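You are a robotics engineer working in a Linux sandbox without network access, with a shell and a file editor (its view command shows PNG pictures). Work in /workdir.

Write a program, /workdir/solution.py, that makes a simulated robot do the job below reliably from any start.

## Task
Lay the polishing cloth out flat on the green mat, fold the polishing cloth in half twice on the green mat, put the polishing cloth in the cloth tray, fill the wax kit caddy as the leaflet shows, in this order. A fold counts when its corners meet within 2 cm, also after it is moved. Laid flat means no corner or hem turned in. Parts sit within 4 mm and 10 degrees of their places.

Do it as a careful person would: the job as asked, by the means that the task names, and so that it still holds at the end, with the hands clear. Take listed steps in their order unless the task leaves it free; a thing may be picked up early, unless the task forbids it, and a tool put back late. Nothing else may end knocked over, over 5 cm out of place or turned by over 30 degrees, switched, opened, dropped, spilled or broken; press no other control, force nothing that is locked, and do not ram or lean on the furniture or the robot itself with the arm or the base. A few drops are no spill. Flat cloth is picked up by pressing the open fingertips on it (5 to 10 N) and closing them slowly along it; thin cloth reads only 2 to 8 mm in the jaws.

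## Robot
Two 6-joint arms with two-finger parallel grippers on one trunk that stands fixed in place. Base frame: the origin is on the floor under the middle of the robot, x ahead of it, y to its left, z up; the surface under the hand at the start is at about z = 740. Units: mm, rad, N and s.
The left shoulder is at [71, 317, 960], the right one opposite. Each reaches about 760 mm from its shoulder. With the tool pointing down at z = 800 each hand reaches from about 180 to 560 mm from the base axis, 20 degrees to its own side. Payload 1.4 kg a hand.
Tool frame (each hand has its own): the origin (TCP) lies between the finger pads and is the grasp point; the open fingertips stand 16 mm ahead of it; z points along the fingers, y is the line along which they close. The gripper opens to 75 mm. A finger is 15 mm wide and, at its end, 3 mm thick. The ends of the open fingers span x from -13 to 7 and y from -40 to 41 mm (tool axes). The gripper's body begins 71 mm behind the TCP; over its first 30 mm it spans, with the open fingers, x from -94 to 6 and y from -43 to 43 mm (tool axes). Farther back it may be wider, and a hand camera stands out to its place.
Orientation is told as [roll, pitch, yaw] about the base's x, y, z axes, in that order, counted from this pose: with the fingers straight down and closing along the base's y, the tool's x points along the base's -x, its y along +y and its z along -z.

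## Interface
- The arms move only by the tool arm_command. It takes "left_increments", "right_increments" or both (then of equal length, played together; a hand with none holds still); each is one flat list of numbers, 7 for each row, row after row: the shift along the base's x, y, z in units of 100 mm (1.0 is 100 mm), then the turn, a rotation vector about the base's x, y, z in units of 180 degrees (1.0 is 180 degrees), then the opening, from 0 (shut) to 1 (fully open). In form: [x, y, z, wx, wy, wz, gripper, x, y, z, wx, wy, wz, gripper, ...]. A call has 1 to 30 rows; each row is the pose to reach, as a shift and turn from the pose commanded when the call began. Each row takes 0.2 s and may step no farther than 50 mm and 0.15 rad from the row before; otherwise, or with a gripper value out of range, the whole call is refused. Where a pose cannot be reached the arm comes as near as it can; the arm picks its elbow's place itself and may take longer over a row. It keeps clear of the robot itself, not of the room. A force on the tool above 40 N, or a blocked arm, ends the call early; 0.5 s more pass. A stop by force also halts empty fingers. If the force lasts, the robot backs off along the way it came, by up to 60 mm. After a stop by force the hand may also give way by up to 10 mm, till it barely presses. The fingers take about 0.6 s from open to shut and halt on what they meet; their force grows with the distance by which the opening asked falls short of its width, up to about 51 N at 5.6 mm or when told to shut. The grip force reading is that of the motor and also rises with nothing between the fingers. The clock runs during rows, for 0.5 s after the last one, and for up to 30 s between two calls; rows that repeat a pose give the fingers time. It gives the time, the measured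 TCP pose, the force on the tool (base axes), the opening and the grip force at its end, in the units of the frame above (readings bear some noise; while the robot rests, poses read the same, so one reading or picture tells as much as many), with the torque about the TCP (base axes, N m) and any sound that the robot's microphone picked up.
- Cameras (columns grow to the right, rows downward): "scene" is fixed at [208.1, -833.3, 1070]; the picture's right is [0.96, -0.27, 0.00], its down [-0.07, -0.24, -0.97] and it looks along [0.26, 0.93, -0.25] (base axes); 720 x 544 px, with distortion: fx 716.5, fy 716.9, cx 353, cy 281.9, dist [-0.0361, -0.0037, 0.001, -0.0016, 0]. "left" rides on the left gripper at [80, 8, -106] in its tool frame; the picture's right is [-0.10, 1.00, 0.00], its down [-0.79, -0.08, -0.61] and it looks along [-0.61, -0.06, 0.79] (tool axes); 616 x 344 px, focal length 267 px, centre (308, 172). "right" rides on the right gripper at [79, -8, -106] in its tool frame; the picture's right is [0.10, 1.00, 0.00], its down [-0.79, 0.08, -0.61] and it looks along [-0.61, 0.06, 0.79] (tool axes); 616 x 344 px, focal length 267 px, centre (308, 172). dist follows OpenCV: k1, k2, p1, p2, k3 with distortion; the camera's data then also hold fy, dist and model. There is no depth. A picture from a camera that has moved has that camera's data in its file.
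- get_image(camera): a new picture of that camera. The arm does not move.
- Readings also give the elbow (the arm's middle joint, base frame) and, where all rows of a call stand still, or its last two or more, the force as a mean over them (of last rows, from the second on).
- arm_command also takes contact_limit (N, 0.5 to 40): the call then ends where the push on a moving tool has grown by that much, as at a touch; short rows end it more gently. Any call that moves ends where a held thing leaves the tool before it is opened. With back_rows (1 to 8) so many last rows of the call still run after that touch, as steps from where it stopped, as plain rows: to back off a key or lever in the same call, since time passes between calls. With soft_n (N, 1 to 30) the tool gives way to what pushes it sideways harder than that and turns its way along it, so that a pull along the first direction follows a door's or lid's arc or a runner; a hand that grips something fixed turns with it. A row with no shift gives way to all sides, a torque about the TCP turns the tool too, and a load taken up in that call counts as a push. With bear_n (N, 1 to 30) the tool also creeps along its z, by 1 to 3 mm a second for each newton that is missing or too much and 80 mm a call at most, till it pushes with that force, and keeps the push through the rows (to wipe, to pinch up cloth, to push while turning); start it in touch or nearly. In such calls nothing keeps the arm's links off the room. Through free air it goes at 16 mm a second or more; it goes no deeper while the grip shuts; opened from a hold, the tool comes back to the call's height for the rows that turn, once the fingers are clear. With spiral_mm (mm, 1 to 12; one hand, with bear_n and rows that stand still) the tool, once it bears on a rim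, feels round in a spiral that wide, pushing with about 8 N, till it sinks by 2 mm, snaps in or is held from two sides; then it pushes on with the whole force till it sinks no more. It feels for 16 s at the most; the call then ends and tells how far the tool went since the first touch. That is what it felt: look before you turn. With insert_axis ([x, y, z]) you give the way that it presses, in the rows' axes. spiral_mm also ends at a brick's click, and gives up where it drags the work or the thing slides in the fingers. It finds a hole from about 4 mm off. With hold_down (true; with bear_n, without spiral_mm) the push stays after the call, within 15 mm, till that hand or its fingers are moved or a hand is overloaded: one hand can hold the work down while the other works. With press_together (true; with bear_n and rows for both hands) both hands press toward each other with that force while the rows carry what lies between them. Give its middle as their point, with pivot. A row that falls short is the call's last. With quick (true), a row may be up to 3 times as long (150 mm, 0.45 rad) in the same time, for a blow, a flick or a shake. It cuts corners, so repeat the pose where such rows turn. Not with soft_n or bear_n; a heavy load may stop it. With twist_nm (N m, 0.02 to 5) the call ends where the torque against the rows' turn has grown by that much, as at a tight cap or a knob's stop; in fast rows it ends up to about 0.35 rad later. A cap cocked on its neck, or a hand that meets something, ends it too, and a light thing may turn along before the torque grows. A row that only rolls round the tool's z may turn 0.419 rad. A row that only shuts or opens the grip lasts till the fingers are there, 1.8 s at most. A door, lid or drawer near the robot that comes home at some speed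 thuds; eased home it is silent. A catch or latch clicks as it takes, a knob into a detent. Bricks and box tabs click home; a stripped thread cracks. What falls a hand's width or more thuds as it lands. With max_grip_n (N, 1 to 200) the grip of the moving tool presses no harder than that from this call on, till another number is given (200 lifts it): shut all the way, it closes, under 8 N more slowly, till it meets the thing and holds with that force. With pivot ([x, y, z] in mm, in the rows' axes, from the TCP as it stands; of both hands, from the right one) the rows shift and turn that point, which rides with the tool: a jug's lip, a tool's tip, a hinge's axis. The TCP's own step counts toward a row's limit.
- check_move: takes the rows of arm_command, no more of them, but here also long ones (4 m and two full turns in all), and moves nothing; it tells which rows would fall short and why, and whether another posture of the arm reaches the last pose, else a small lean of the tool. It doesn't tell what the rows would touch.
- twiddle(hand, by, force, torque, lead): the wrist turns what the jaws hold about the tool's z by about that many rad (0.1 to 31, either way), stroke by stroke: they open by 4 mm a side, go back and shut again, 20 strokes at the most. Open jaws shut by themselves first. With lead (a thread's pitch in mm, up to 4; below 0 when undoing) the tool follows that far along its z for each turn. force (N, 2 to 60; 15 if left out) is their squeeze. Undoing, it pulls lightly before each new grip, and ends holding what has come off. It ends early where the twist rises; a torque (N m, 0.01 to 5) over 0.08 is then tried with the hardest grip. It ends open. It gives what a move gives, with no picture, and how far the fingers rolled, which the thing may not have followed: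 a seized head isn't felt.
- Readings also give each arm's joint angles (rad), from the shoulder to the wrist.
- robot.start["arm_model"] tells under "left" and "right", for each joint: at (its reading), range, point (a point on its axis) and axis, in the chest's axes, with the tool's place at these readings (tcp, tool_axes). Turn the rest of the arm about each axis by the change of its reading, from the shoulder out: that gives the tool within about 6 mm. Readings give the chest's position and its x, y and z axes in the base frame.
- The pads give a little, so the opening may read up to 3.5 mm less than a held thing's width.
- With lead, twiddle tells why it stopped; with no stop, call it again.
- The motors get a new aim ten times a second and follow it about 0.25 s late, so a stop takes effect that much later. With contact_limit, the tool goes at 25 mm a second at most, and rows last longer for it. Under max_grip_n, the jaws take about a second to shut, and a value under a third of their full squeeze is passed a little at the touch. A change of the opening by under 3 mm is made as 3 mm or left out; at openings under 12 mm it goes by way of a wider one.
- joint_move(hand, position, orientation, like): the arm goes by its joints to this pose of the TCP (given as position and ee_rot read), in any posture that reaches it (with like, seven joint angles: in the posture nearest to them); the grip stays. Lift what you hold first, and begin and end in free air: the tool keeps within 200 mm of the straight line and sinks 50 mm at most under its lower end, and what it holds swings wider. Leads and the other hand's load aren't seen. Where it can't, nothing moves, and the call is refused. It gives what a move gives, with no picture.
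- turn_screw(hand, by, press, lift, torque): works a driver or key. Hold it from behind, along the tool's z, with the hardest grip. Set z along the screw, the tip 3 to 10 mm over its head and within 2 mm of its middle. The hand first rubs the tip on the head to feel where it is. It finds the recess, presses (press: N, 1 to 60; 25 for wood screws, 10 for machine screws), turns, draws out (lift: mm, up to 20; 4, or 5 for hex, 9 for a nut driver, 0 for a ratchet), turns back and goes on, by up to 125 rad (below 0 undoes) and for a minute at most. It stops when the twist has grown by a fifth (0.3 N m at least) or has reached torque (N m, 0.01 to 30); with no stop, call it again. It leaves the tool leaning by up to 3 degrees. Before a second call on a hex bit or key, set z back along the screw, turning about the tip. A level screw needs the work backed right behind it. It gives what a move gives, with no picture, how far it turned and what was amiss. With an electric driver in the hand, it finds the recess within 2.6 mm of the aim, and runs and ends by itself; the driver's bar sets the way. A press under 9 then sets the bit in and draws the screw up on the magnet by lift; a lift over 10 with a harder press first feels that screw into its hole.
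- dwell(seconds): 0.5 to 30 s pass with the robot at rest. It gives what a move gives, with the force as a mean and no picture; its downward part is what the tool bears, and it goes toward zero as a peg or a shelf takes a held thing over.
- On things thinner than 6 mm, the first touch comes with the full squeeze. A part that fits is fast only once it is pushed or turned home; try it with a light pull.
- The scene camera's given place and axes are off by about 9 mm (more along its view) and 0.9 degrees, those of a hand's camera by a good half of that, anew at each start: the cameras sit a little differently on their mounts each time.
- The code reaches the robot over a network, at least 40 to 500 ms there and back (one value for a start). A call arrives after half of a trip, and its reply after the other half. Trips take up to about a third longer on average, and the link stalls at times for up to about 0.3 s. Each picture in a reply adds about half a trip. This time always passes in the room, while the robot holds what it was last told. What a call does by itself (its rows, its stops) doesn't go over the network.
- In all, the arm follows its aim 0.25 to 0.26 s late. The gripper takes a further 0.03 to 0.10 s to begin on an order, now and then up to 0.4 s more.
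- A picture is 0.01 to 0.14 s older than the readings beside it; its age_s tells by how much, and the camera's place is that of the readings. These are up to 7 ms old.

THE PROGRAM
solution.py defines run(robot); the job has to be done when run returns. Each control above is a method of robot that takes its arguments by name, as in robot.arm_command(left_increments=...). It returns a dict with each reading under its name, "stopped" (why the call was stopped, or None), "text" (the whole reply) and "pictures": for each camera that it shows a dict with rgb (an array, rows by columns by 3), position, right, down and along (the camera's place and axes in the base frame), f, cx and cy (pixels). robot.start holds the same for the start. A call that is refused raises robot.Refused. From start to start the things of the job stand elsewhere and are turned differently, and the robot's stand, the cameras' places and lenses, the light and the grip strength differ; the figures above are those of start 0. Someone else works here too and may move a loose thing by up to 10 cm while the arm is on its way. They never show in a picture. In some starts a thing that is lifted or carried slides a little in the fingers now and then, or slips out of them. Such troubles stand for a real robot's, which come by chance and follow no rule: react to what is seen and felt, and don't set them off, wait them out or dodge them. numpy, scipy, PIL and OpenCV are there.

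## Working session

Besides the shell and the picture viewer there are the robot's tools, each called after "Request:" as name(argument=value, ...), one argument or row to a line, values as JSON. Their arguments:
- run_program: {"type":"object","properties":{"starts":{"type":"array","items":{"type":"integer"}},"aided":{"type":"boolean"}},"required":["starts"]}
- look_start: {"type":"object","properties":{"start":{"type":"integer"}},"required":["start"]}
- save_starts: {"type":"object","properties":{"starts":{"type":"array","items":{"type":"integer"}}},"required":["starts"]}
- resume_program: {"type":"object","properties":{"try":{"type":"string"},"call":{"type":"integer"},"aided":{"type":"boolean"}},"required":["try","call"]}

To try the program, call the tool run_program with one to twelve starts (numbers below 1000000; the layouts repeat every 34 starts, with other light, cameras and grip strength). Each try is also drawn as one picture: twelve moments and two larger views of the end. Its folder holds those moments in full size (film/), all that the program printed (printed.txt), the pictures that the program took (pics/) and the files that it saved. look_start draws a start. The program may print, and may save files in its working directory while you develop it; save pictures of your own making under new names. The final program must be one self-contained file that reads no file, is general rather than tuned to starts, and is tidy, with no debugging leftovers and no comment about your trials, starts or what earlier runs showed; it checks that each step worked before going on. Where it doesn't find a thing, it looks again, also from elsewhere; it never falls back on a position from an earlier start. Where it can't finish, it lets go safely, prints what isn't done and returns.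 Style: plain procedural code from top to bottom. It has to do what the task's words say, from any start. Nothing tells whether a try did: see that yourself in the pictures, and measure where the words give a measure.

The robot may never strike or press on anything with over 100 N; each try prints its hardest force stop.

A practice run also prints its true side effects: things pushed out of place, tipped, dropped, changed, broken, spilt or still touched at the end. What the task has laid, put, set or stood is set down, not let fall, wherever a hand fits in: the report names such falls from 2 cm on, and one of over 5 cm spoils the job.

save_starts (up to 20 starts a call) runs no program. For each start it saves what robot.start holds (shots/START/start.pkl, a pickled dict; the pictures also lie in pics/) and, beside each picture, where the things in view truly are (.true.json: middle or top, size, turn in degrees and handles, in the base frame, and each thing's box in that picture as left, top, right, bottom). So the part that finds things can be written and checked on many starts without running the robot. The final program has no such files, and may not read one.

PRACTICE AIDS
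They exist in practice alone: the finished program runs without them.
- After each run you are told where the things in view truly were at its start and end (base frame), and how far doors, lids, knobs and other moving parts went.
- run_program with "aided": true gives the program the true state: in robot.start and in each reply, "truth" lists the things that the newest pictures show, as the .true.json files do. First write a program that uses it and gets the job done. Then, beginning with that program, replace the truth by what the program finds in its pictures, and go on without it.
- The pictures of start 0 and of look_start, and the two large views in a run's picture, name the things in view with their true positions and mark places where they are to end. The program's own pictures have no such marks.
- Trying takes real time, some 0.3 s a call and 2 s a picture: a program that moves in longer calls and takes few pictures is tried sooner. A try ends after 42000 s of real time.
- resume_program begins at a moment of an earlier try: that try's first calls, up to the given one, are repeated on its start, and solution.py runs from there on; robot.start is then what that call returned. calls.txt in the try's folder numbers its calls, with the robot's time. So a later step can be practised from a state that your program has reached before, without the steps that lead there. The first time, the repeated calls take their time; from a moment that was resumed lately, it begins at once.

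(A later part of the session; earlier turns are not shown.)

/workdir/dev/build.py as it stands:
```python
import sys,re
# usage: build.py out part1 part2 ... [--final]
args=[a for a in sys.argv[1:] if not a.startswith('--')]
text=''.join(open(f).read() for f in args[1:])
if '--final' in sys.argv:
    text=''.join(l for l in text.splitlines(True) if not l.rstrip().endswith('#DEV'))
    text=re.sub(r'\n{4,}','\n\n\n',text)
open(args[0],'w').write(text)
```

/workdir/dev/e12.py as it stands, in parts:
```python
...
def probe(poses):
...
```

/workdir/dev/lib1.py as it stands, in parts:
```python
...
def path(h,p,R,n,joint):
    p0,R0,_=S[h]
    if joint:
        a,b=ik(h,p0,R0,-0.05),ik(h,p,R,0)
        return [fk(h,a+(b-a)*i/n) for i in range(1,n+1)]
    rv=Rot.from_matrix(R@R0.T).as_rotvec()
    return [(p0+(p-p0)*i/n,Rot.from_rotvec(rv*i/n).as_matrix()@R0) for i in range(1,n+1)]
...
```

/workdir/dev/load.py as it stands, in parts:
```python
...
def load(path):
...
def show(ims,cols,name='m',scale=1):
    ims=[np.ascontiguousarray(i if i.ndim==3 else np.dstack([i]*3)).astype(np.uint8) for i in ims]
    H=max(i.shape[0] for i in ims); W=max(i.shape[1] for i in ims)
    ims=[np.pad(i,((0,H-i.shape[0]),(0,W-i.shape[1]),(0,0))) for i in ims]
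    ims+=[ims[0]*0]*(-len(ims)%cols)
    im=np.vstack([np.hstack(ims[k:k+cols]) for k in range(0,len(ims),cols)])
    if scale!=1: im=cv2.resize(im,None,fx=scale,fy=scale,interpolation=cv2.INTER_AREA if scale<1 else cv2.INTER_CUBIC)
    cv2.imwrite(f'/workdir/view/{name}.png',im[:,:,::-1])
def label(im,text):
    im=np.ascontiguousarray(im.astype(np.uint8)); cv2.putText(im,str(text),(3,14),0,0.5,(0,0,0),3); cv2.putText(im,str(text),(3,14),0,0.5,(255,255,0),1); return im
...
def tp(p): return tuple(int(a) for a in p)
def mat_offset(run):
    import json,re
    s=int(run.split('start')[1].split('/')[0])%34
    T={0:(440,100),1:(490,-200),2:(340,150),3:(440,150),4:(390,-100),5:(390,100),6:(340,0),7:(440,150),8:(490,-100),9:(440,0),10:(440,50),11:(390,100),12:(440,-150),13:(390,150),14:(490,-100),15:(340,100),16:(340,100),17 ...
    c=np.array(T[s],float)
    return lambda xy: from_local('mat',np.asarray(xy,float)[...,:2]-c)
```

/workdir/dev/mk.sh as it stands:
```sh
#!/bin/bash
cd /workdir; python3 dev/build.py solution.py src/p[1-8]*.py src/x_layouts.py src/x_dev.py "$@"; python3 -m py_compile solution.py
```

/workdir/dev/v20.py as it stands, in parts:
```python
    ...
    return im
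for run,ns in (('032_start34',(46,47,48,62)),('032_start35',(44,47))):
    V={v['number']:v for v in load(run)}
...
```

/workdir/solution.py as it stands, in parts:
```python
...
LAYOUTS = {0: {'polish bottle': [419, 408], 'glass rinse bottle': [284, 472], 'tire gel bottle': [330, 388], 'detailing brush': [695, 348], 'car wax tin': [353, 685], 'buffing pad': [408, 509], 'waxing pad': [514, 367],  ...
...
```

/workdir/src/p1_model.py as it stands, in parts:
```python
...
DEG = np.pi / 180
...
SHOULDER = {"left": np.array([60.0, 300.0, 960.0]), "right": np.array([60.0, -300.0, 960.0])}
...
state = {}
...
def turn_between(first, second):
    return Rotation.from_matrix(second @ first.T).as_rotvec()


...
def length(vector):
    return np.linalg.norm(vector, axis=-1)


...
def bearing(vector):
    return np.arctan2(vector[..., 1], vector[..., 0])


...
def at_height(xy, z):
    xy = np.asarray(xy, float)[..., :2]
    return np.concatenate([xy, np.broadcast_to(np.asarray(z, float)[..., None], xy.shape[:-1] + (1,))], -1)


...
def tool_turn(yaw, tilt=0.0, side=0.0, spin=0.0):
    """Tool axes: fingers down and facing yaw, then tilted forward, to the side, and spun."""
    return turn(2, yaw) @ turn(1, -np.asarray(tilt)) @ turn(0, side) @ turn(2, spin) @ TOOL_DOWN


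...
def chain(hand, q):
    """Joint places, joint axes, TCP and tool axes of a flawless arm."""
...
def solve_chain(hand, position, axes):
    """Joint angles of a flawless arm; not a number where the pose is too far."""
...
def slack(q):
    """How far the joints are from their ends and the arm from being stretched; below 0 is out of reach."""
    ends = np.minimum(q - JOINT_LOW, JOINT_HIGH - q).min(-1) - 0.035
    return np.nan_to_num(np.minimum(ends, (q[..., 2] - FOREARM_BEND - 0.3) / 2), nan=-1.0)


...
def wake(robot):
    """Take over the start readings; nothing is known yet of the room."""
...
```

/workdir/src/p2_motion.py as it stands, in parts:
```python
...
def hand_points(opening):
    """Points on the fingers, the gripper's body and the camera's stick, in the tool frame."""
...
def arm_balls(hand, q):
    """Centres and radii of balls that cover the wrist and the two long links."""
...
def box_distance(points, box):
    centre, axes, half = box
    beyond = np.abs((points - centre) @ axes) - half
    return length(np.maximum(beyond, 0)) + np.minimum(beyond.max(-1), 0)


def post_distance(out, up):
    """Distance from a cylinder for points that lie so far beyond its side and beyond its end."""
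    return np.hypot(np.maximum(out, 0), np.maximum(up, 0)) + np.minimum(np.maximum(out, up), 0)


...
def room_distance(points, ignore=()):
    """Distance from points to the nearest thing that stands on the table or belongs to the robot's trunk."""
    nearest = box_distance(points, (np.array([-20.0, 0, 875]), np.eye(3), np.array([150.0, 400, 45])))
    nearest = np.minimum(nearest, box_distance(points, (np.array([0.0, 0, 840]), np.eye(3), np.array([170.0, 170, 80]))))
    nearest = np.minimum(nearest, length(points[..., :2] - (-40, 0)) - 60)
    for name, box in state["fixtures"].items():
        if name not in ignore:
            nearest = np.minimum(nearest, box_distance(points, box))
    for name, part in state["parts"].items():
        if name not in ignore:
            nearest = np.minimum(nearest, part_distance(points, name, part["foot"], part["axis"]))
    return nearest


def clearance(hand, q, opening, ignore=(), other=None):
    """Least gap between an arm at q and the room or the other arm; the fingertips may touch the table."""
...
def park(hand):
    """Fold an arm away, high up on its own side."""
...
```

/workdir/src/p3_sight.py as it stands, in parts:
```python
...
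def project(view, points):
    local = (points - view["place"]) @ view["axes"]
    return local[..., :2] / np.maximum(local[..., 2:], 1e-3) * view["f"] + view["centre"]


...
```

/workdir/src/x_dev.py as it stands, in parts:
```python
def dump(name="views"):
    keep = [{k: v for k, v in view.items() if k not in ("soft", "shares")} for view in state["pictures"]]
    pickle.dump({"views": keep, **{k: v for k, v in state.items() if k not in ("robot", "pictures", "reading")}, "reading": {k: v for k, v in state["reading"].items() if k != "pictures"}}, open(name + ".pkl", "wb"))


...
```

```bash
cd /workdir; ls runs/032_start45 runs/032_start45/film; grep -n "brush" runs/032_start45/log.txt | cut -c1-190 | sed -n 1,70p; python3 - <<'E'
import json,glob
t=json.load(open(glob.glob('/workdir/shots/11/pics/*scene*.true.json')[0])) if glob.glob('/workdir/shots/11/pics/*scene*.true.json') else None
print(json.dumps(t)[:3500])
E
```

```text
runs/032_start45:
calls.txt
film
film.png
log.txt
pics
printed.txt
solution.py
views.pkl

runs/032_start45/film:
00_0s.png
01_19s.png
02_48s.png
03_67s.png
04_85s.png
05_104s.png
06_188s.png
07_226s.png
08_268s.png
09_315s.png
10_398s.png
11_460s.png
50:  60.8   177    part detailing brush [(0.9, [239.0, 210.0], 1), (0.88, [239.0, 210.0], 1)]
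62:  60.8   178 FOUND detailing brush [ 4.3 -1. ]
193: 257.4  1548 GRIP detailing brush cost 1.8 ('tilt', 35, 'clear', 77)
196: 261.5  1561 SEEN detailing brush match 0.89 shift [1.3 1.5 0. ]
202: 272.1  1593 GRIPPED detailing brush width 22.5 force 37.9 off [-2.3 -0.4 -0.1]
204: 273.9  1600 TAKEN detailing brush True
207: 278.5  1621 HELD detailing brush match 0.89 foot shift [ 4.   0.5 -7.4] along 3.8 turn [-0.1  2.1  0.1]
208: 278.5  1621 HELD detailing brush match 0.89 foot shift [ 8.7  0.4 -6.9] along 0.5 turn [-0.1  5.8  0.1]
212: 283.3  1644 HELD detailing brush match 0.90 foot shift [-0.4  0.2 -2.3] along 2.0 turn [-0.  -0.2  0. ]
213: 283.3  1644 HELD detailing brush match 0.89 foot shift [ 1.3  0.1 -1.2] along 0.0 turn [ 0.   0.8 -0. ]
219: 288.9  1664 HELD detailing brush match 0.87 foot shift [ 1.6  0.4 -3.8] along 1.8 turn [-0.2  1.2  0.2]
220: 288.9  1664 HELD detailing brush match 0.87 foot shift [ 3.5  0.5 -3.2] along 0.0 turn [-0.2  2.2  0.1]
222: 292.1  1674 SINK detailing brush foot [-5.9  1. ] z 780.5 lean [-10.   17.3]
224: 297.0  1696 SINK detailing brush foot [ 6.8 -9.1] z 770.6 lean [-10.   17.3]
228: 301.0  1715 HELD detailing brush match 0.87 foot shift [-0.2  0.1 -2.2] along 1.7 turn [-0.  0.  0.]
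229: 301.0  1715 HELD detailing brush match 0.87 foot shift [ 2.3  0.1 -2.2] along 0.0 turn [-0.   1.4  0. ]
231: 304.2  1725 SINK detailing brush foot [5.8 0. ] z 773.8 lean [ -0. -20.]
233: 309.0  1744 SINK detailing brush foot [-0.4  1.4] z 769.5 lean [ -0. -20.]
237: 312.2  1760 HELD detailing brush match 0.89 foot shift [-1.1  0.2 -1.6] along 1.9 turn [-0.  -0.6  0. ]
238: 312.2  1760 HELD detailing brush match 0.89 foot shift [ 1.3  0.1 -1.2] along -0.0 turn [-0.   0.8  0. ]
240: 315.5  1769 SINK detailing brush foot [2.2 4.6] z 782.4 lean [19.3  5.2]
242: 321.0  1794 SINK detailing brush foot [ -3.1 -14.7] z 770.1 lean [19.3  5.2]
246: 324.4  1809 HELD detailing brush match 0.89 foot shift [-1.6  0.2 -1.6] along 2.3 turn [-0.1 -1.1  0.1]
247: 324.4  1809 HELD detailing brush match 0.89 foot shift [ 1.6  0.2 -1.6] along -0.0 turn [-0.1  1.   0.1]
249: 327.5  1818 SINK detailing brush foot [-5.3 -1.2] z 778.4 lean [-19.3   5.2]
251: 332.5  1834 SINK detailing brush foot [1.6 8.9] z 754.6 lean [-19.3   5.2]
253: 335.0  1843 SINK detailing brush foot [1.5 6.3] z 748.0 lean [-19.3   5.2]
255: 335.0  1846 HELD detailing brush match 0.89 foot shift [ 0.7  0.  -3.8] along 2.1 turn [-0.   0.3  0. ]
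256: 335.0  1846 HELD detailing brush match 0.89 foot shift [ 2.5 -0.  -2.8] along 0.1 turn [ 0.   1.7 -0. ]
260: 341.2  1865 SEATED detailing brush match 0.00 off [ -1.5  -0.2 -18.3]
266: 346.0  1876 SEATED detailing brush match -0.51 off [ -5.3  -2.8 -49.2]
272: 349.2  1884 SEATED detailing brush match 0.22 off [ -9.2  -0.3 -18. ]
273: 349.2  1884 FAILED detailing brush stopped in row 4 (left hand): the held thing left the tool; the commanded pose is now the measured one 74.9
280: 356.2  1900    part detailing brush [(0.44, [84.0, 501.0], 1), (0.23, [137.0, 460.0], 0), (0.2, [105.0, 496.0], 0)]
284: 359.8  1910    part detailing brush [(0.45, [84.0, 501.0], 1), (0.2, [105.0, 496.0], 0), (0.2, [71.0, 535.0], 0)]
288: 363.1  1919    part detailing brush [(0.51, [82.0, 505.0], 1), (0.21, [83.0, 499.0], 1), (0.1, [146.0, 476.0], 0)]
289: 363.1  1919 GRIP detailing brush cost 0.4 ('tilt', 21, 'clear', 29)
292: 369.6  1934 SEEN detailing brush match -0.03 shift [-0.9 -3.6  0. ]
293: 369.6  1934 TAKEN detailing brush False
294: 369.6  1934 FAILED detailing brush stopped in row 4 (left hand): the held thing left the tool; the commanded pose is now the measured one 45.9
300: 378.9  1959    part detailing brush [(0.15, [90.0, 499.0], 1), (-0.05, [232.0, 371.0], 0), (-0.05, [267.0, 455.0], 0)]
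303: 382.6  1969    part detailing brush [(0.26, [92.0, 502.0], 1), (0.0, [89.0, 500.0], 1), (-0.05, [264.0, 395.0], 0)]
306: 389.7  1989    part detailing brush [(0.08, [85.0, 501.0], 1), (0.0, [31.0, 510.0], 1), (-0.05, [237.0, 503.0], 0)]
309: 393.4  1999    part detailing brush [(0.16, [84.0, 502.0], 1), (0.0, [31.0, 530.0], 1), (-0.05, [273.0, 403.0], 0)]
312: 397.8  2014    part detailing brush [(0.29, [83.0, 506.0], 1), (0.04, [76.0, 506.0], 1), (0.04, [83.0, 503.0], 1)]
316: 403.4  2029    part detailing brush [(0.4, [81.0, 504.0], 1), (0.1, [76.0, 507.0], 1), (0.05, [81.0, 503.0], 1)]
319: 407.6  2040    part detailing brush [(0.56, [171.0, 464.0], 0), (0.37, [81.0, 504.0], 1), (-0.04, [81.0, 500.0], 1)]
320: 407.6  2040 GRIP detailing brush cost inf None
321: 407.6  2040 TAKEN detailing brush False
322: 407.6  2040 FAILED detailing brush stopped in row 4 (left hand): the held thing left the tool; the commanded pose is now the measured one 74.9
328: 414.2  2059    part detailing brush [(0.63, [86.0, 501.0], 1), (0.35, [80.0, 498.0], 1), (-0.02, [143.0, 458.0], 0)]
329: 414.2  2060 GRIP detailing brush cost 0.4 ('tilt', 21, 'clear', 23)
332: 419.9  2078 SEEN detailing brush match -0.02 shift [-5.9 -0.1  0. ]
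333: 419.9  2078 TAKEN detailing brush False
334: 419.9  2078 FAILED detailing brush stopped in row 4 (left hand): the held thing left the tool; the commanded pose is now the measured one 46.3
340: 429.2  2103    part detailing brush [(0.16, [90.0, 500.0], 1), (0.06, [90.0, 501.0], 1), (-0.05, [254.0, 395.0], 0)]
343: 432.8  2113    part detailing brush [(0.32, [92.0, 500.0], 1), (0.1, [86.0, 499.0], 1), (-0.05, [265.0, 407.0], 0)]
346: 440.3  2133    part detailing brush [(0.3, [86.0, 502.0], 1), (0.02, [85.0, 499.0], 1), (-0.05, [-44.0, 615.0], 0)]
350: 443.9  2146    part detailing brush [(0.35, [90.0, 501.0], 1), (0.06, [86.0, 499.0], 1), (-0.05, [-54.0, 582.0], 0)]
353: 448.9  2159    part detailing brush [(0.39, [88.0, 506.0], 1), (0.23, [82.0, 504.0], 1), (-0.05, [-66.0, 571.0], 0)]
358: 458.8  2184    part detailing brush [(0.67, [79.0, 510.0], 1), (0.37, [75.0, 507.0], 1), (0.19, [151.0, 453.0], 0)]
359: 458.8  2184 GIVEUP the detailing brush is not in the caddy
{"time_s": 0.0, "things": [{"name": "polishing cloth", "centre": [399.0, 140.0, 761.0], "corners": [[307.0, 201.0, 756.0], [275.0, 72.0, 751.0], [494.0, 111.0, 754.0], [452.0, 219.0, 758.0]], "top_z": 804.0, "own_corners": [[448.0, 189.0, 744.0], [494.0, 111.0, 754.0], [309.0, 128.0, 744.0], [421.0, 206.0, 755.0]], "lies_open": 0.28, "box": [228, 294, 340, 341]}, {"name": "green mat", "top": [390.0, 100.0, 743.0], "size": [420.0, 360.0], "yaw": -90.0}, {"name": "tray", "top": [390.0, -255.0, 744.0], "size": [220.0, 250.0], "yaw": -90.0}, {"name": "wax kit caddy", "centre": [564.0, 542.0, 755.0], "size": [230.0, 132.0, 30.0], "yaw": 125.0, "tilt": 0, "foot_top_z": [740.0, 770.0], "box": [255, 259, 360, 291]}, {"name": "polish bottle", "centre": [287.0, 448.0, 797.0], "size": [42.0, 42.0, 115.0], "yaw": -11.0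, "tilt": 0, "foot_top_z": [740.0, 855.0], "box": [192, 246, 212, 299]}, {"name": "glass rinse bottle", "centre": [485.0, 368.0, 795.0], "size": [38.0, 38.0, 110.0], "yaw": 6.0, "tilt": 0, "foot_top_z": [740.0, 850.0], "box": [288, 250, 306, 295]}, {"name": "tire gel bottle", "centre": [326.0, 585.0, 790.0], "size": [34.0, 34.0, 100.0], "yaw": -135.0, "tilt": 0, "foot_top_z": [740.0, 840.0], "box": [202, 242, 216, 284]}, {"name": "detailing brush", "centre": [624.0, 311.0, 806.0], "size": [26.0, 26.0, 125.0], "yaw": -63.0, "tilt": 0, "foot_top_z": [744.0, 869.0], "box": [358, 241, 370, 287]}, {"name": "car wax tin", "centre": [255.0, 365.0, 763.0], "size": [56.0, 56.0, 46.0], "yaw": 3.0, "tilt": 0, "foot_top_z": [740.0, 786.0], "box": [180, 284, 207, 311]}, {"name": "buffing pad", "centre": [357.0, 509.0, 767.0], "size": [46.0, 46.0, 55.0], "yaw": 172.0, "tilt": 0, "foot_top_z": [740.0, 795.0], "box": [218, 266, 237, 291]}, {"name": "waxing pad", "centre": [397.0, 376.0, 767.0], "size": [46.0, 46.0, 55.0], "yaw": 150.0, "tilt": 0, "foot_top_z": [740.0, 795.0], "box": [247, 276, 268, 303]}, {"name": "cloth tray", "centre": [390.0, -255.0, 754.0], "size": [226.0, 256.0, 28.0], "yaw": -90.0, "tilt": 0, "foot_top_z": [740.0, 768.0], "box": [254, 353, 479, 449]}, {"name": "drying block", "centre": [624.0, 311.0, 755.0], "size": [50.0, 50.0, 30.0], "yaw": -63.0, "tilt": 0, "foot_top_z": [740.0, 770.0], "box": [348, 284, 379, 303]}]}
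```

```bash
cd /workdir/dev; cat v21.py; grep -h "HELD detailing\|GRIP detailing\|SINK detailing\|SEATED detailing" ../runs/032_start{34,42}/log.txt ../runs/031_start*/log.txt | cut -c14-150 | awk '{print}' | head -80
```

```text
from load import *
import sys
V={v['number']:v for v in load('032_start45')}
foot=at_height(hole_of('detailing brush'),748); ims=[]
for n in (39,40,41,42,43,44,45,46):
    v=V[n]
    if not sees(v,foot+22*UP): continue
    c=project(v,foot+60*UP); k=4.; W,H=390,390
    im=np.ascontiguousarray(sample(v['rgb'],table_grid((0,0),(W,H),1)/k+c-np.array([W,H])/2/k))
    for h,r in ((22,10.2),(125,12.5)):
        for q in (project(v,at_height(foot[:2]+r*heading(np.linspace(0,6.28,24)),748+h))-c)*k+np.array([W,H])/2: cv2.circle(im,tuple(np.int32(q)),1,(0,255,0),-1)
    ims.append(label(im,f"{n} {(v['place']-foot).round()}"))
im=cv2.imread(sorted(glob.glob('/workdir/runs/032_start45/film/*'))[-1])[:,:,::-1]; print(sorted(os.listdir('/workdir/runs/032_start45/film')),im.shape)
show(ims[:4],4)
GRIP detailing brush cost 5.8 ('tilt', 56, 'clear', 37)
HELD detailing brush match 0.88 foot shift [  8.    1.3 -12.2] along 0.2 turn [-0.3  5.8  0.5]
HELD detailing brush match 0.88 foot shift [ 6.1  0.6 -9.5] along 0.2 turn [-0.1  4.3  0.1]
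HELD detailing brush match 0.86 foot shift [ 5.6  2.4 -9.5] along -0.1 turn [-0.8  4.1  1.3]
HELD detailing brush match 0.86 foot shift [ 5.1  2.6 -9.4] along 0.2 turn [-0.8  3.6  1.4]
HELD detailing brush match 0.87 foot shift [ 3.3  0.9 -5. ] along -0.4 turn [-0.3  2.3  0.5]
HELD detailing brush match 0.87 foot shift [ 2.4  0.8 -4.2] along 0.0 turn [-0.3  1.7  0.5]
SINK detailing brush foot [-4.9 -4.5] z 777.7 lean [-10.   17.3]
SINK detailing brush foot [-4.   5.2] z 748.9 lean [-10.   17.3]
SINK detailing brush foot [-1.8  4.5] z 747.1 lean [-10.   17.3]
HELD detailing brush match 0.86 foot shift [ 0.4  0.2 -0.5] along -0.1 turn [-0.  -0.3  0.1]
HELD detailing brush match 0.86 foot shift [ 0.7  0.4 -1.3] along -0.0 turn [-0.1  0.2  0.2]
SEATED detailing brush match 0.64 off [-1.8  2.1  3.3]
GRIP detailing brush cost 9.8 ('tilt', 70, 'clear', 24)
HELD detailing brush match 0.82 foot shift [ 1.   3.1 -6.6] along 1.3 turn [-0.5  2.8  1.4]
HELD detailing brush match 0.82 foot shift [ 2.3  3.2 -6.7] along 0.2 turn [-0.5  2.6  1.5]
HELD detailing brush match 0.83 foot shift [ 0.2  0.8 -2.3] along 0.5 turn [-0.2  0.6  0.5]
HELD detailing brush match 0.82 foot shift [ 1.7  0.8 -5.8] along 0.1 turn [-0.2  2.1  0.3]
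HELD detailing brush match 0.81 foot shift [-0.1  0.4 -2.3] along 0.7 turn [-0.1  0.8  0.2]
HELD detailing brush match 0.80 foot shift [ 1.7  0.5 -5.7] along 0.1 turn [-0.1  2.4  0.2]
SINK detailing brush foot [-8.   1.6] z 775.6 lean [-5.2 19.3]
SINK detailing brush foot [ 8.2 -4.5] z 770.8 lean [-5.2 19.3]
HELD detailing brush match 0.80 foot shift [-2.1 -0.4  4.2] along 1.0 turn [ 0.1 -2.  -0.2]
HELD detailing brush match 0.79 foot shift [-0.1 -0.1  0.4] along 0.0 turn [ 0.  -0.3 -0.1]
SINK detailing brush foot [3.1 4.1] z 779.7 lean [ 10.  -17.3]
SINK detailing brush foot [-2.1 -6.1] z 770.4 lean [ 10.  -17.3]
HELD detailing brush match 0.80 foot shift [-1.7 -0.2  3.2] along 0.8 turn [ 0.1 -1.7 -0.1]
HELD detailing brush match 0.79 foot shift [-0.  -0.   0.1] along 0.0 turn [ 0.  -0.1 -0. ]
SINK detailing brush foot [-4.7  2.5] z 781.0 lean [14.1 14.1]
SINK detailing brush foot [ 8.4 -4.3] z 770.2 lean [14.1 14.1]
HELD detailing brush match 0.80 foot shift [-1.6 -0.1  3.2] along 0.7 turn [ 0.  -1.6  0.1]
HELD detailing brush match 0.78 foot shift [ 0.   0.1 -0.1] along -0.0 turn [-0.  -0.   0.1]
SINK detailing brush foot [ 3.3 -0.7] z 776.3 lean [-13.   -7.5]
SINK detailing brush foot [ 3.4 -5.1] z 770.9 lean [-13.   -7.5]
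HELD detailing brush match 0.80 foot shift [-0.7  0.   1. ] along 0.4 turn [-0.  -0.5  0.1]
HELD detailing brush match 0.79 foot shift [-0.1 -0.   0.4] along 0.0 turn [ 0.  -0.3 -0. ]
SINK detailing brush foot [2.  3.8] z 781.0 lean [ 14.1 -14.1]
SINK detailing brush foot [-2.1 11. ] z 749.9 lean [ 14.1 -14.1]
SINK detailing brush foot [2.  3.1] z 749.5 lean [ 14.1 -14.1]
HELD detailing brush match 0.80 foot shift [-1.3 -0.2  2.4] along 0.6 turn [ 0.1 -1.2 -0. ]
HELD detailing brush match 0.80 foot shift [-0.1 -0.2  0.4] along 0.0 turn [ 0.  -0.4 -0.1]
SEATED detailing brush match 0.36 off [-0.1 -1.   2.9]
SEATED detailing brush match 0.80 off [-1.4  0.7 11.1]
SEATED detailing brush match 0.83 off [ 0.7  3.6 12.2]
GRIP detailing brush cost 1.1 ('tilt', 28, 'clear', 16)
GRIP detailing brush cost 1.0 ('tilt', 28, 'clear', 25)
HELD detailing brush match 0.89 foot shift [ -1.4   1.8 -10.3] along 9.8 turn [-0.9  1.   0.5]
SINK detailing brush foot [3.9 1.4] z 785.2 lean [ 10.  -17.3]
SINK detailing brush foot [-2.8  3.5] z 749.9 lean [ 10.  -17.3]
SINK detailing brush foot [-1.   1.1] z 749.5 lean [ 10.  -17.3]
HELD detailing brush match 0.87 foot shift [ 2.9  0.7 -2.8] along 1.0 turn [-0.1  1.2  0. ]
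HELD detailing brush match 0.87 foot shift [ 2.5  0.6 -1.4] along -0.0 turn [-0.1  1.   0.1]
SEATED detailing brush match 0.82 off [-1.1 -1.1  2.9]
GRIP detailing brush cost 5.8 ('tilt', 56, 'clear', 36)
HELD detailing brush match 0.82 foot shift [10.7  0.9 -5.6] along -5.8 turn [ 0.2  5.2 -0.2]
GRIP detailing brush cost 12.9 ('tilt', 56, 'clear', 52)
GRIP detailing brush cost 12.9 ('tilt', 56, 'clear', 52)
HELD detailing brush match 0.85 foot shift [ 17.6   1.4 -11.5] along -8.1 turn [-0.2  7.2  0.3]
GRIP detailing brush cost 1.9 ('tilt', 35, 'clear', 47)
HELD detailing brush match 0.83 foot shift [ 14.1   3.2 -15.9] along 4.9 turn [-1.9  9.1  1.3]
HELD detailing brush match 0.78 foot shift [ 7.2 -0.9 -6. ] along -0.7 turn [ 0.3  5.2 -0.6]
HELD detailing brush match 0.76 foot shift [ 1.4  0.5 -1.7] along 0.1 turn [-0.2  0.4  0.2]
HELD detailing brush match 0.75 foot shift [ 3.1  1.5 -3.6] along -0.1 turn [-0.5  1.6  0.6]
SEATED detailing brush match 0.16 off [ -0.9  -1.7 -17. ]
```

```bash
cd /workdir/dev; cat t32.py | head -30; cat t33.py | head -30; grep -h "body" ../runs/0[23]*/log.txt | cut -c1-330 | head -12
```

```text
from load import *
import sys,re
S.log=lambda *w: None
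for run in sys.argv[1:]:
    VV=load(run); V={v['number']:v for v in VV}; s=int(run.split('start')[1]); L=S.LAYOUTS[s]; conv=mat_offset(run)
    n=0; done=set()
    for line in open(f'/workdir/runs/{run}/log.txt'):
        m=re.search(r'picture (\d+)',line)
        if m: n=int(m.group(1))
        m=re.search(r'SEEN (.*) match',line)
        if m and m.group(1) not in done:
            name=m.group(1); done.add(name); true=at_height(conv(np.array(L[name])),744 if 'brush' in name else 740); out=[]
            state['parts']={}; state['seated']=[]
            for fade in (0,-0.3,-1):
                state['fade']=fade
                f,a,mm=fit_part([V[n]],name,true+(3,-3,0),UP,6*np.eye(3)[:2])
                way=unit((true-V[n]['place'])[:2]); e=(f-true)[:2]
                out.append("%5.1f %5.1f (%.2f)"%(e@way,e@across(way),mm))
            print(s,name[:6],' | '.join(out))
from load import *
import sys,re
S.log=lambda *w: None
for run in sys.argv[1:]:
    VV=load(run); V={v['number']:v for v in VV}; s=int(run.split('start')[1]); L=S.LAYOUTS[s]; conv=mat_offset(run)
    n=0; done=set()
    for line in open(f'/workdir/runs/{run}/log.txt'):
        m=re.search(r'picture (\d+)',line)
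        if m: n=int(m.group(1))
        m=re.search(r'SEEN (.*) match',line)
        if m and m.group(1) not in done:
            name=m.group(1); done.add(name); true=at_height(conv(np.array(L[name])),744 if 'brush' in name else 740); out=[]
            state['parts']={}; state['seated']=[]
            for fade in (0,-1):
                state['fade']=fade
                f,a,mm=fit_part([V[n]],name,true+(3,-3,0),UP,6*np.eye(3))
                way=unit((true-V[n]['place'])[:2]); e=(f-true)[:2]
                out.append("%5.1f %5.1f z %5.1f (%.2f)"%(e@way,e@across(way),(f-true)[2],mm))
            print(s,name[:6],(V[n]['place']-true).round(),(V[n]['q']/DEG).round(),' | '.join(out))
 265.3  1861   left 7 rows to [256.5 319.5 761.2] off [ 28.8 -11.4   6.3] F [6.5, 1.3, 4.9] w 47.4  [('left hand out of reach, approached as far as the arm can', "row 5 (row 5: the arm would meet the robot's body; short by 4.0 mm and 0.0 rad)")]
 265.3  1861   right 7 rows to [255. -42. 762.] off [32.9 20.2  2.4] F [8.3, 3.2, 7.9] w 47.9  [('left hand out of reach, approached as far as the arm can', "row 5 (row 5: the arm would meet the robot's body; short by 4.0 mm and 0.0 rad)")]
 265.3  1861   TEXT ["left hand out of reach, approached as far as the arm can: row 5 (row 5: the arm would meet the robot's body; short by 4.0 mm and 0.0 rad)"]
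 266.7  1872   left 7 rows to [285.1 308.5 767.5] off [-0.3  0.1  0.1] F [5.2, 0.4, 7.1] w 47.4  [('left hand out of reach, approached as far as the arm can', "row 1 (row 1: the arm would meet the robot's body; short by 4.0 mm and 0.017 rad)")]
 266.7  1872   right 7 rows to [286.8 -21.4 764.1] off [ 0.  -0.2 -0.1] F [7.6, 1.8, 8.5] w 47.9  [('left hand out of reach, approached as far as the arm can', "row 1 (row 1: the arm would meet the robot's body; short by 4.0 mm and 0.017 rad)")]
 266.7  1872   TEXT ["left hand out of reach, approached as far as the arm can: row 1 (row 1: the arm would meet the robot's body; short by 4.0 mm and 0.017 rad)"]
 350.2  2321   left 4 rows to [214.4 345.  836.1] off [ -1.2  -2.5 -19. ] F [0.2, 0.1, -1.1] w 0.0  [('right hand out of reach, approached as far as the arm can', "row 3 (row 3: the arm would meet the robot's body; short by 18.0 mm and 0.017 rad)")]
 350.2  2321   right 4 rows to [221.2 -10.4 835.2] off [-46.2 -30.7 -54.9] F [3.7, 1.1, -2.8] w 0.0  [('right hand out of reach, approached as far as the arm can', "row 3 (row 3: the arm would meet the robot's body; short by 18.0 mm and 0.017 rad)")]
 350.2  2321   TEXT ["right hand out of reach, approached as far as the arm can: row 3 (row 3: the arm would meet the robot's body; short by 18.0 mm and 0.017 rad)"]
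 437.7  2816   left 7 rows to [256.4 319.  761.2] off [41.5 -5.6  7.5] F [7.0, -0.3, 5.0] w 47.2  [('left hand out of reach, approached as far as the arm can', "row 5 (row 5: the arm would meet the robot's body; short by 5.0 mm and 0.0 rad)")]
 437.7  2816   right 7 rows to [254.9 -41.3 762. ] off [19.3 11.4  0.4] F [7.1, 4.2, 5.0] w 48.8  [('left hand out of reach, approached as far as the arm can', "row 5 (row 5: the arm would meet the robot's body; short by 5.0 mm and 0.0 rad)")]
 437.7  2816   TEXT ["left hand out of reach, approached as far as the arm can: row 5 (row 5: the arm would meet the robot's body; short by 5.0 mm and 0.0 rad)"]
```

```bash
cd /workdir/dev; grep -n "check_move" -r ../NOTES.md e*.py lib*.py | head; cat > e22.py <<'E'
def run(robot):
    wake(robot)
    park("right")
    park("left")
    random = np.random.default_rng(1)
    N = 40000
    pos = random.uniform((150, -60, 748), (400, 560, 960), (N, 3))
    axes = tool_turn(bearing(pos - SHOULDER["left"]), random.uniform(-25, 75, N) * DEG, random.uniform(-35, 35, N) * DEG, random.uniform(-110, 110, N) * DEG)
    q = solve_chain("left", pos, axes)
    ok = slack(q) > 0.02
    pos, axes, q = pos[ok], axes[ok], q[ok]
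    state["estimate"][:] = 0
    pts = pos[:, None] + hand_points(40.0) @ np.swapaxes(axes, 1, 2)
    gap = room_distance(pts).min(1)
    ok = (gap > -15) & (gap < 75)
    pos, axes, q = pos[ok], axes[ok], q[ok]
    _, _, origin, origin_axes = chain("left", state["aim"]["left"])
    out = []
    for k in range(min(len(q), 900)):
        row = np.r_[(pos[k] - origin) / 100, turn_between(origin_axes, axes[k]) / np.pi, 40 / 75]
        try:
            r = robot.check_move(left_increments=row.tolist())
            out.append((q[k], r["text"]))
        except Exception as e:
            out.append((q[k], "EXC %s" % e))
        if k < 12:
            print(pos[k].round(), out[-1][1][:400])
        if time.time() - state["t0"] > 300:
            break
    pickle.dump(out, open("probe.pkl", "wb"))
    print(len(out), time.time() - state["t0"])
E
./mk.sh dev/e22.py
```

```text
e1.py:19:    print(robot.check_move(right_increments=[3,0,0,0,0,0,0])['text'])
e11.py:50:    return state["robot"].check_move(**increments)["text"]
e12.py:50:    return state["robot"].check_move(**increments)["text"]
```

Request:
run_program(
  starts=[0],
  aided=true,
)

```text
start 0: the program ran to its end; ended at 50 s after 902 calls; force stops 0; side effects: none; picture: runs/033_start0/film.png
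truly, at the start (base frame, mm): polishing cloth middle [389.0, 99.0, 767.0], its own corners [[392.0, 162.0, 744.0], [471.0, 117.0, 750.0], [313.0, 26.0, 744.0], [366.0, 171.0, 752.0]], 24% lying open; green mat top [440.0, 100.0, 743.0], turned -90.0 degrees; tray top [440.0, -255.0, 744.0], turned -90.0 degrees; wax kit caddy middle [607.0, 544.0, 755.0], turned 47.0 degrees; polish bottle middle [419.0, 408.0, 797.0], turned 140.0 degrees; glass rinse bottle middle [284.0, 472.0, 795.0], turned 106.0 degrees; tire gel bottle middle [330.0, 388.0, 790.0], turned 35.0 degrees; detailing brush middle [695.0, 348.0, 806.0], turned -95.0 degrees; car wax tin middle [353.0, 685.0, 763.0], turned -129.0 degrees; buffing pad middle [408.0, 509.0, 767.0], turned -121.0 degrees; waxing pad middle [514.0, 367.0, 767.0], turned -111.0 degrees; cloth tray middle [440.0, -255.0, 754.0], turned -90.0 degrees
truly, at the end (base frame, mm): polishing cloth middle [389.0, 99.0, 767.0], its own corners [[392.0, 162.0, 744.0], [471.0, 117.0, 750.0], [313.0, 26.0, 744.0], [366.0, 171.0, 752.0]], 24% lying open; green mat top [440.0, 100.0, 743.0], turned -90.0 degrees; tray top [440.0, -255.0, 744.0], turned -90.0 degrees; wax kit caddy middle [607.0, 544.0, 755.0], turned 47.0 degrees; polish bottle middle [419.0, 408.0, 797.0], turned 140.0 degrees; glass rinse bottle middle [284.0, 472.0, 795.0], turned 106.0 degrees; tire gel bottle middle [330.0, 388.0, 790.0], turned 35.0 degrees; detailing brush middle [695.0, 348.0, 806.0], turned -95.0 degrees; car wax tin middle [353.0, 685.0, 763.0], turned -129.0 degrees; buffing pad middle [408.0, 509.0, 767.0], turned -121.0 degrees; waxing pad middle [514.0, 367.0, 767.0], turned -111.0 degrees; cloth tray middle [440.0, -255.0,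 754.0], turned -90.0 degrees
[357. 194. 865.] every row is in reach
[232. 429. 812.] every row is in reach
[201. 103. 907.] every row is in reach
[220. 241. 956.] every row is in reach
[298. 101. 926.] every row is in reach
[187. 448. 893.] every row is in reach
[347.  59. 918.] every row is in reach
[198.  -9. 929.] every row is in reach
[219. -56. 885.] every row is in reach
[204. 336. 919.] every row is in reach
[323.  51. 832.] every row is in reach
[176. 333. 829.] left hand would fall short: row 1 (row 1: the arm would meet the robot's body; short by 48.0 mm and 0.419 rad; no clear posture reaches the last pose from here)
900 295.5961036682129
```

```bash
cd /workdir/dev; cat > t35.py <<'E'
from load import *
import re
load('032_start35'); state['estimate'][:]=0; state['parts']={}; state['fixtures']={}
out=pickle.load(open('/workdir/runs/033_start0/probe.pkl','rb'))
q=np.array([o[0] for o in out]); bad=np.array(['body' in o[1] for o in out]); other=np.array([('every row' not in o[1]) for o in out])&~bad
print(bad.sum(),other.sum(),len(q)); print([o[1][:150] for o,k in zip(out,other) if k][:3])
_,_,pos,ax=chain('left',q)
pts=pos[:,None]+hand_points(40.)@np.swapaxes(ax,1,2)
gap=clearance('left',q,40.,('arm',))
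gap=np.minimum(room_distance(pts).min(1),(room_distance(arm_balls('left',q)[0][:,:8])-arm_balls('left',q)[1][:8]).min(1))
for lo in range(-20,80,10):
    k=(gap>=lo)&(gap<lo+10)&~other; print(lo,k.sum(),bad[k].sum())
# occupancy of accepted points
import matplotlib
E
python3 t35.py 2>&1 | tail -15
```

```text
['left hand would fall short: row 1 (row 1: joint 6 at its end (1 is at the shoulder); short by 185.0 mm and 1.484 rad; another posture of the arm reach', 'left hand would fall short: row 1 (row 1: joint 3 at its end (1 is at the shoulder); short by 129.0 mm and 0.681 rad; another posture of the arm reach', 'left hand would fall short: row 1 (row 1: joint 4 at its end (1 is at the shoulder); short by 358.0 mm and 2.531 rad; another posture of the arm reach']
-20 34 19
-10 84 49
0 112 41
10 101 28
20 106 23
30 103 9
40 99 4
50 90 3
60 85 2
70 32 0
Traceback (most recent call last):
  File "/workdir/dev/t35.py", line 14, in <module>
    import matplotlib
ModuleNotFoundError: No module named 'matplotlib'
```

```bash
cd /workdir/dev; cat > t35.py <<'E'
from load import *
import re
load('032_start35'); state['estimate'][:]=0; state['parts']={}; state['fixtures']={}
out=pickle.load(open('/workdir/runs/033_start0/probe.pkl','rb'))
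q=np.array([o[0] for o in out]); bad=np.array(['body' in o[1] and 'no clear' in o[1] for o in out]); good=np.array([('every row' in o[1]) for o in out])
print(bad.sum(),good.sum(),len(q), sum('body' in o[1] and 'no clear' not in o[1] for o in out))
_,_,pos,ax=chain('left',q)
M=hand_points(40.)
pts=pos[:,None]+M@np.swapaxes(ax,1,2)
for nm,sel in (('fingers',M[:,2]>-65),('body',(M[:,2]<=-65)&(M[:,0]<10)),('camera',M[:,0]>60)):
    P=pts[good][:,sel].reshape(-1,3); print(nm)
    print('z\\y ',' '.join('%4d'%y for y in range(-80,560,40)))
    for z in range(1040,730,-25):
        print('%4d'%z,' '.join('%4s'%(int(P[k,0].min()) if (k:=(abs(P[:,1]-y)<20)&(abs(P[:,2]-z)<12.5)).any() else '-') for y in range(-80,560,40)))
E
python3 t35.py 2>&1 | tail -50
```

```text
154 674 900 39
fingers
z\y   -80  -40    0   40   80  120  160  200  240  280  320  360  400  440  480  520
1040  208  149  126  143  155  205  138  165  183  175  202  203  186   89  114  154
1015  121  118  121  140  143  139  142  131  118  162  150  140  106  105  122  151
 990  102   82   84  129  131  118  135  120  112  139  141  124  106   92  107   91
 965   59   71   92  110   91  102  131  123  118  144  136  128  111   97   84   73
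 940  118  104  103  122  126  141  137  129  124  152  128  131  123   99   81   61
 915  154  153  137  147  154  155  150  140  125  168  139  133  123  120  103   78
 890  157  174  164  171  170  159  149  137  145  176  175  160  132  133   95   76
 865  195  175  173  183  184  176  147  144  145  180  191  167  131  154  133  118
 840  193  188  172  186  180  176  194  181  185  187  192  194  172  138  114  129
 815  205  186  181  197  178  176  193  193  193  188  198  196  169  139  130  105
 790  197  226  203  198  194  189  187  190  200  198  192  195  166  138  145  100
 765  187  190  223  209  206  204  238  252  221  207  202  195  179  192  167  122
 740  192  183  218  227  227  269  293  261  220  214  225  261  242  194  185  133
body
z\y   -80  -40    0   40   80  120  160  200  240  280  320  360  400  440  480  520
1040   96   88   97  124  127  129  128  109  101  113  149  138   88   80  104  130
1015   59   63   68  104   99   99  116  119   93  136  135  104   80   67   89   98
 990   26   37   57   86   83   67  115  101   99  118  134  114   88   76   52   50
 965   42   53   72   98   92   77  118  117  113  132  134  102   93   69   64   36
 940   86  100  128  134  144  138  125  133  143  147  120  103  103   83   72   47
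 915  180  173  155  161  169  152  146  140  166  173  149  140  122  102   68   76
 890  206  173  169  159  179  184  172  191  177  182  177  157  158  138   72  116
 865  228  181  192  191  181  200  204  206  174  175  190  191  176  155   92   90
 840  232  228  202  170  180  198  203  205  184  184  179  184  179  124  107   79
 815  212  220  176  178  179  213  234  215  205  189  191  186  204  140  106   90
 790  215  239  186  187  188  234  255  262  267  235  215  209  225  191  230  106
 765  319  315    -  288  328  274  303  284    -    -    -  290  257    -  241  207
 740    -    -    -  319  340  301    -    -    -    -    -    -    -    -    -  264
camera
z\y   -80  -40    0   40   80  120  160  200  240  280  320  360  400  440  480  520
1040  114  106  101   72   58   56   27   38   81  106   83  109   58   84  130  144
1015   64   54  145   54   78   84   21   14   75  100   87   87   63   55   53  142
 990   52   53   56   60   50   64   30   60   61  113  122   45   34   36   28   78
 965   44   35   34   61   52   78   17   13  105  128   91   16   50   39   27   22
 940   63   55   53   39   41   54   33   29  118  137  128   42   31   51   49   23
 915  165  147   63   60   59   86  137  131  137  144  124   79   59   56   52   37
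 890  178  175  163  160  162  165  163  157  161  135  124  141   65   68   70   95
 865  225  194  162  159  161  187  164  173  179  128  141  123   87   71   79   93
 840  253  176  182  156  171  185  171  171  176  171  176  159  143   54   52  112
 815  215  188  202  185  197  195  189  182  186  183  169  190  204   72   41  168
 790  204  214  217  186  196  195  212  196  195  210  187  200  187  115   58  145
 765  204  243    -  233  207  272    -  216  210  238    -    -  228  136  124  144
 740  231    -    -    -  291    -    -  335  238    -    -    -    -    -    -    -
```

```bash
cd /workdir/dev; cat > t35.py <<'E'
from load import *
from scipy.optimize import differential_evolution
load('032_start35'); state['estimate'][:]=0; state['parts']={}; state['fixtures']={}
out=pickle.load(open('/workdir/runs/033_start0/probe.pkl','rb'))
q=np.array([o[0] for o in out]); bad=np.array(['body' in o[1] and 'no clear' in o[1] for o in out]); good=np.array([('every row' in o[1]) for o in out])
k=bad|good; q=q[k]; bad=bad[k]
_,_,pos,ax=chain('left',q)
M=hand_points(40.)
pts=pos[:,None]+M@np.swapaxes(ax,1,2)
C,R=arm_balls('left',q); P=np.concatenate([pts,C[:,:8]],1).astype(np.float32); rad=np.r_[np.zeros(len(M)),R[:8]].astype(np.float32)
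def gap(p,P=P,rad=rad):
    xf,yh,zt,zb,m,r,h=p
    d=box_distance(P,(np.array([0,0,(zt+zb)/2]),np.eye(3),np.array([xf,yh,(zt-zb)/2])))-m
    d=np.minimum(d,post_distance(length(P[...,:2]-(60,300))-r,P[...,2]-h))
    return (d-rad).min(1)
def cost(p):
    g=gap(p); return np.sum(np.log1p(np.exp(np.where(bad,g,-g)/4)))
r=differential_evolution(cost,[(80,200),(300,420),(820,930),(600,850),(0,70),(30,110),(880,1020)],seed=0,maxiter=25,popsize=8,polish=False)
print(r.x,r.fun); g=gap(r.x)
for lo in range(-30,60,5):
    k=(g>=lo)&(g<lo+5); print(lo,k.sum(),bad[k].sum())
for i in np.nonzero(bad&(g>12))[0]: print(pos[i],q[i]/DEG,g[i])
E
python3 t35.py 2>&1 | tail -50
```

```text
[157.6 420.  854.  664.3   9.4  54.  990.9] 102.99016259566821
-30 10 10
-25 17 17
-20 25 25
-15 25 21
-10 18 13
-5 29 19
0 25 9
5 33 7
10 30 4
15 34 3
20 42 1
25 52 0
30 45 0
35 43 0
40 48 0
45 45 0
50 35 0
55 43 0
[241.3 218.  826. ] [-44.7  20.2 127.8  53.6  11.  -60. ] 15.257171637182442
[271.2 232.3 932.8] [-22.3 -40.5 148.   32.7  10.3  16.2] 12.569164050212606
[212.6 367.7 781. ] [  7.9  15.  143.6  43.5  29.2 113.7] 16.9138886640639
[173.2 474.6 762.7] [ 54.8  22.9 134.5  37.4 -12.1 -88. ] 20.0009892734729
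[169.1 301.4 905.8] [-48.5  -8.  143.2  70.8  19.6 -40.2] 16.408726994181038
```

```bash
cd /workdir/dev; grep -l "MISSING \['" ../runs/03*/log.txt; grep -h "MISSING" ../runs/03[012]*/log.txt | cut -c1-100; cat v18.py; cat t31.py
```

```text
../runs/031_start22/log.txt
../runs/032_start42/log.txt
../runs/032_start56/log.txt
../runs/032_start60/log.txt
  64.0   154 MISSING []
  74.5   169 MISSING []
  54.1   131 MISSING []
  68.8   147 MISSING ['tire gel bottle']
  58.3   124 MISSING []
  69.5   163 MISSING []
  51.9   128 MISSING []
  57.4   172 MISSING []
  53.9   159 MISSING []
  44.8   129 MISSING []
  54.3   158 MISSING []
  71.4   198 MISSING ['car wax tin']
  55.2   160 MISSING []
  60.8   178 MISSING []
  66.8   197 MISSING []
  65.8   315 MISSING ['waxing pad', 'buffing pad']
  71.6   325 MISSING ['waxing pad', 'buffing pad']
  70.8   336 MISSING []
  55.4   160 MISSING []
from load import *
import sys,re
ims=[]
for run in sys.argv[1:]:
    V={v['number']:v for v in load(run)}
    n=0; first=None
    for line in open(f'/workdir/runs/{run}/log.txt'):
        m=re.search(r'picture (\d+)',line)
        if m: n=int(m.group(1))
        if '   part ' in line: first=n; break
    ims+=[label(V[k]['rgb'],f"{run} {k} {V[k]['hand']} {V[k]['place'].round()}") for k in range(first-2,first+1)]
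show(ims,3,scale=0.86)
from load import *
import sys,re
def lg(*w):
    global last
    if 'part' in w[0]: last=w[2]
S.log=lg
for run in sys.argv[1:]:
    VV=load(run); V={v['number']:v for v in VV}; s=int(run.split('start')[1]); L=S.LAYOUTS[s]; conv=mat_offset(run)
    n=0
    for line in open(f'/workdir/runs/{run}/log.txt'):
        m=re.search(r'picture (\d+)',line)
        if m: n=int(m.group(1))
        if '   part ' in line: break
    state['parts']={}; state['seated']=[]; vs=[V[k] for k in range(n-3,n+1) if V[k]['hand']=='left' and V[k]['place'][2]>1100]; out=[]
    for name in SEARCH_ORDER:
        last=[]
        ok=find_part(vs,name); out.append(f"{name[:5]} {[m for m,_ in last[:2]]} {length(state['parts'][name]['foot'][:2]-conv(np.array(L[name]))) if ok else -1:.0f}")
    print(s,len(vs),' | '.join(out),find_caddy(vs))
```

```bash
cd /workdir; for s in 56 60 42; do echo == $s; grep "part wax\|part car\|part buff" runs/032_start$s/log.txt | cut -c1-150 | head -8; done; ls runs/032_start56 runs/032_start56/pics | head -50 | tr '\n' ' '; python3 - <<'E'
import sys; sys.path.insert(0,'/workdir')
import solution as S, numpy as np
for l in (22,26,8):
    L=S.LAYOUTS[l]; m=np.array(L['cloth tray'])+(0,355); print(l,m,{k[:6]:(np.array(v)-m).tolist() for k,v in L.items() if k!='caddy yaw'})
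E
```

```text
== 56
  59.7   165    part car wax tin [(0.95, [10.0, 547.0], 1), (-0.6, [-45.0, 288.0], 1)]
  59.7   165    part waxing pad [(0.09, [-112.0, 529.0], 1)]
  59.7   169    part waxing pad [(-0.04, [-113.0, 529.0], 1)]
  59.7   172    part waxing pad [(0.02, [-113.0, 529.0], 1)]
  65.8   184    part waxing pad []
  65.8   186    part waxing pad [(0.0, [438.0, 337.0], 1)]
  65.8   189    part waxing pad [(0.0, [433.0, 336.0], 1)]
  65.8   315    part waxing pad [(0.0, [433.0, 336.0], 1)]
== 60
  52.6   149    part car wax tin [(0.67, [-6.0, 361.0], 1), (-0.7, [294.0, 80.0], 1)]
  52.6   149    part waxing pad [(0.43, [-145.0, 343.0], 1)]
  56.6   160    part waxing pad [(0.43, [-146.0, 343.0], 1)]
  60.9   173    part waxing pad [(0.43, [-145.0, 343.0], 1)]
  60.9   176    part waxing pad [(0.44, [-146.0, 342.0], 1), (0.0, [249.0, 11.0], 1)]
  65.4   187    part waxing pad [(0.17, [-145.0, 343.0], 1), (0.0, [249.0, 11.0], 1)]
  68.0   315    part waxing pad [(0.38, [-145.0, 343.0], 1)]
  71.6   325    part waxing pad [(0.38, [-145.0, 343.0], 1)]
== 42
  44.8   125    part car wax tin [(0.0, [-213.0, 293.0], 1), (-0.17, [-186.0, 298.0], 1), (-0.4, [-38.0, 504.0], 1)]
  44.8   125    part waxing pad [(0.62, [138.0, 258.0], 1)]
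  44.8   126    part buffing pad [(0.89, [-146.0, 521.0], 1)]
  47.8   134    part car wax tin [(-0.84, [-96.0, 306.0], 1)]
  56.3   155    part car wax tin [(-0.84, [-96.0, 306.0], 1)]
  59.8   165    part car wax tin [(0.0, [-203.0, 365.0], 1), (-0.13, [279.0, -37.0], 1)]
  65.8   182    part car wax tin [(0.0, [-204.0, 366.0], 1)]
  68.5   189    part car wax tin [(-0.12, [-148.0, 304.0], 1)]
runs/032_start56: calls.txt film film.png log.txt pics printed.txt solution.py  runs/032_start56/pics: 000_left.json 000_left.png 000_right.json 000_right.png 000_scene.json 000_scene.png 001_left.json 001_left.png 002_right.json 002_right.png 004_right.json 004_right.png 007_left.json 007_left.png 011_left.json 011_left.png 013_left.json 013_left.png 016_left.json 016_left.png 018_left.json 018_left.png 021_right.json 021_right.png 023_right.json 023_right.png 026_right.json 026_right.png 028_right.json 028_right.png 031_right.json 031_right.png 035_left.json 035_left.png 038_left.json 038_left.png 040_left.json 040_left.png 041_left.json 041_left.png 22 [440 250] {'polish': [-112, 326], 'glass ': [-74, 436], 'tire g': [-45, 287], 'detail': [234, 150], 'car wa': [10, 546], 'buffin': [-146, 406], 'waxing': [-112, 529], 'wax ki': [83, 350], 'cloth ': [0, -355]}
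26 [440 -50] {'polish': [17, 261], 'glass ': [-122, 517], 'tire g': [246, 101], 'detail': [225, 220], 'car wa': [-7, 361], 'buffin': [-44, 443], 'waxing': [-144, 342], 'wax ki': [204, 374], 'cloth ': [0, -355]}
8 [ 490 -100] {'polish': [-55, 274], 'glass ': [-114, 452], 'tire g': [-36, 521], 'detail': [237, 134], 'car wa': [-146, 303], 'buffin': [-145, 520], 'waxing': [136, 259], 'wax ki': [93, 439], 'cloth ': [0, -355]}
```

```bash
cd /workdir/dev; grep -n "picture\|part car\|TEXT" ../runs/032_start42/log.txt | sed -n 12,45p | cut -c1-200; cat > v22.py <<'E'
from load import *
run=sys.argv[1]; V={v['number']:v for v in load(run)}; L=S.LAYOUTS[int(run.split('start')[1])%34]; conv=mat_offset(run)
ims=[]
for n in map(int,sys.argv[3].split(',')):
    v=V[n]; im=v['rgb'].copy(); im[v['free']==0]//=2
    p=project(v,at_height(conv(np.array(L[sys.argv[2]])),770)); cv2.circle(im,tp(p),30,(255,0,255),1)
    ims.append(label(im,f"{n} {v['place'].round()}"))
show(ims,3,scale=0.8)
E
python3 v22.py 032_start42 "car wax tin" 13,14,15,16,17,18,19,20,21
```

```text
39:  40.6   113   picture 12 left
42:  42.8   119   picture 13 left
44:  44.8   125   picture 14 left
48:  44.8   125    part car wax tin [(0.0, [-213.0, 293.0], 1), (-0.17, [-186.0, 298.0], 1), (-0.4, [-38.0, 504.0], 1)]
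57:  47.8   134   picture 15 left
59:  47.8   134    part car wax tin [(-0.84, [-96.0, 306.0], 1)]
62:  56.3   155   picture 16 left
63:  56.3   155    part car wax tin [(-0.84, [-96.0, 306.0], 1)]
65:  59.8   165   picture 17 left
67:  59.8   165    part car wax tin [(0.0, [-203.0, 365.0], 1), (-0.13, [279.0, -37.0], 1)]
69:  65.8   181   picture 18 left
71:  65.8   182    part car wax tin [(0.0, [-204.0, 366.0], 1)]
73:  68.5   189   picture 19 left
75:  68.5   189    part car wax tin [(-0.12, [-148.0, 304.0], 1)]
77:  71.4   198   picture 20 left
79:  71.4   198    part car wax tin [(0.38, [-148.0, 305.0], 1), (0.34, [-148.0, 304.0], 1)]
89:  74.6   335   picture 21 left
100:  91.2   361   picture 22 left
112:  99.6   535   picture 23 left
117: 112.3   547   picture 24 left
124: 114.7   554   picture 25 left
133: 122.9   579   picture 26 left
145: 130.6   610   picture 27 left
150: 135.2  1046   picture 28 left
157: 138.6  1059   picture 29 left
168: 151.3  1099   picture 30 left
180: 161.3  1143   picture 31 left
185: 166.6  1161   picture 32 left
192: 170.5  1174   picture 33 left
202: 186.4  1219   picture 34 left
206: 190.7  1238   picture 35 left
213: 195.7  1254   picture 36 left
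222: 206.6  1300   picture 37 left
231: 217.3  1346   picture 38 left
```

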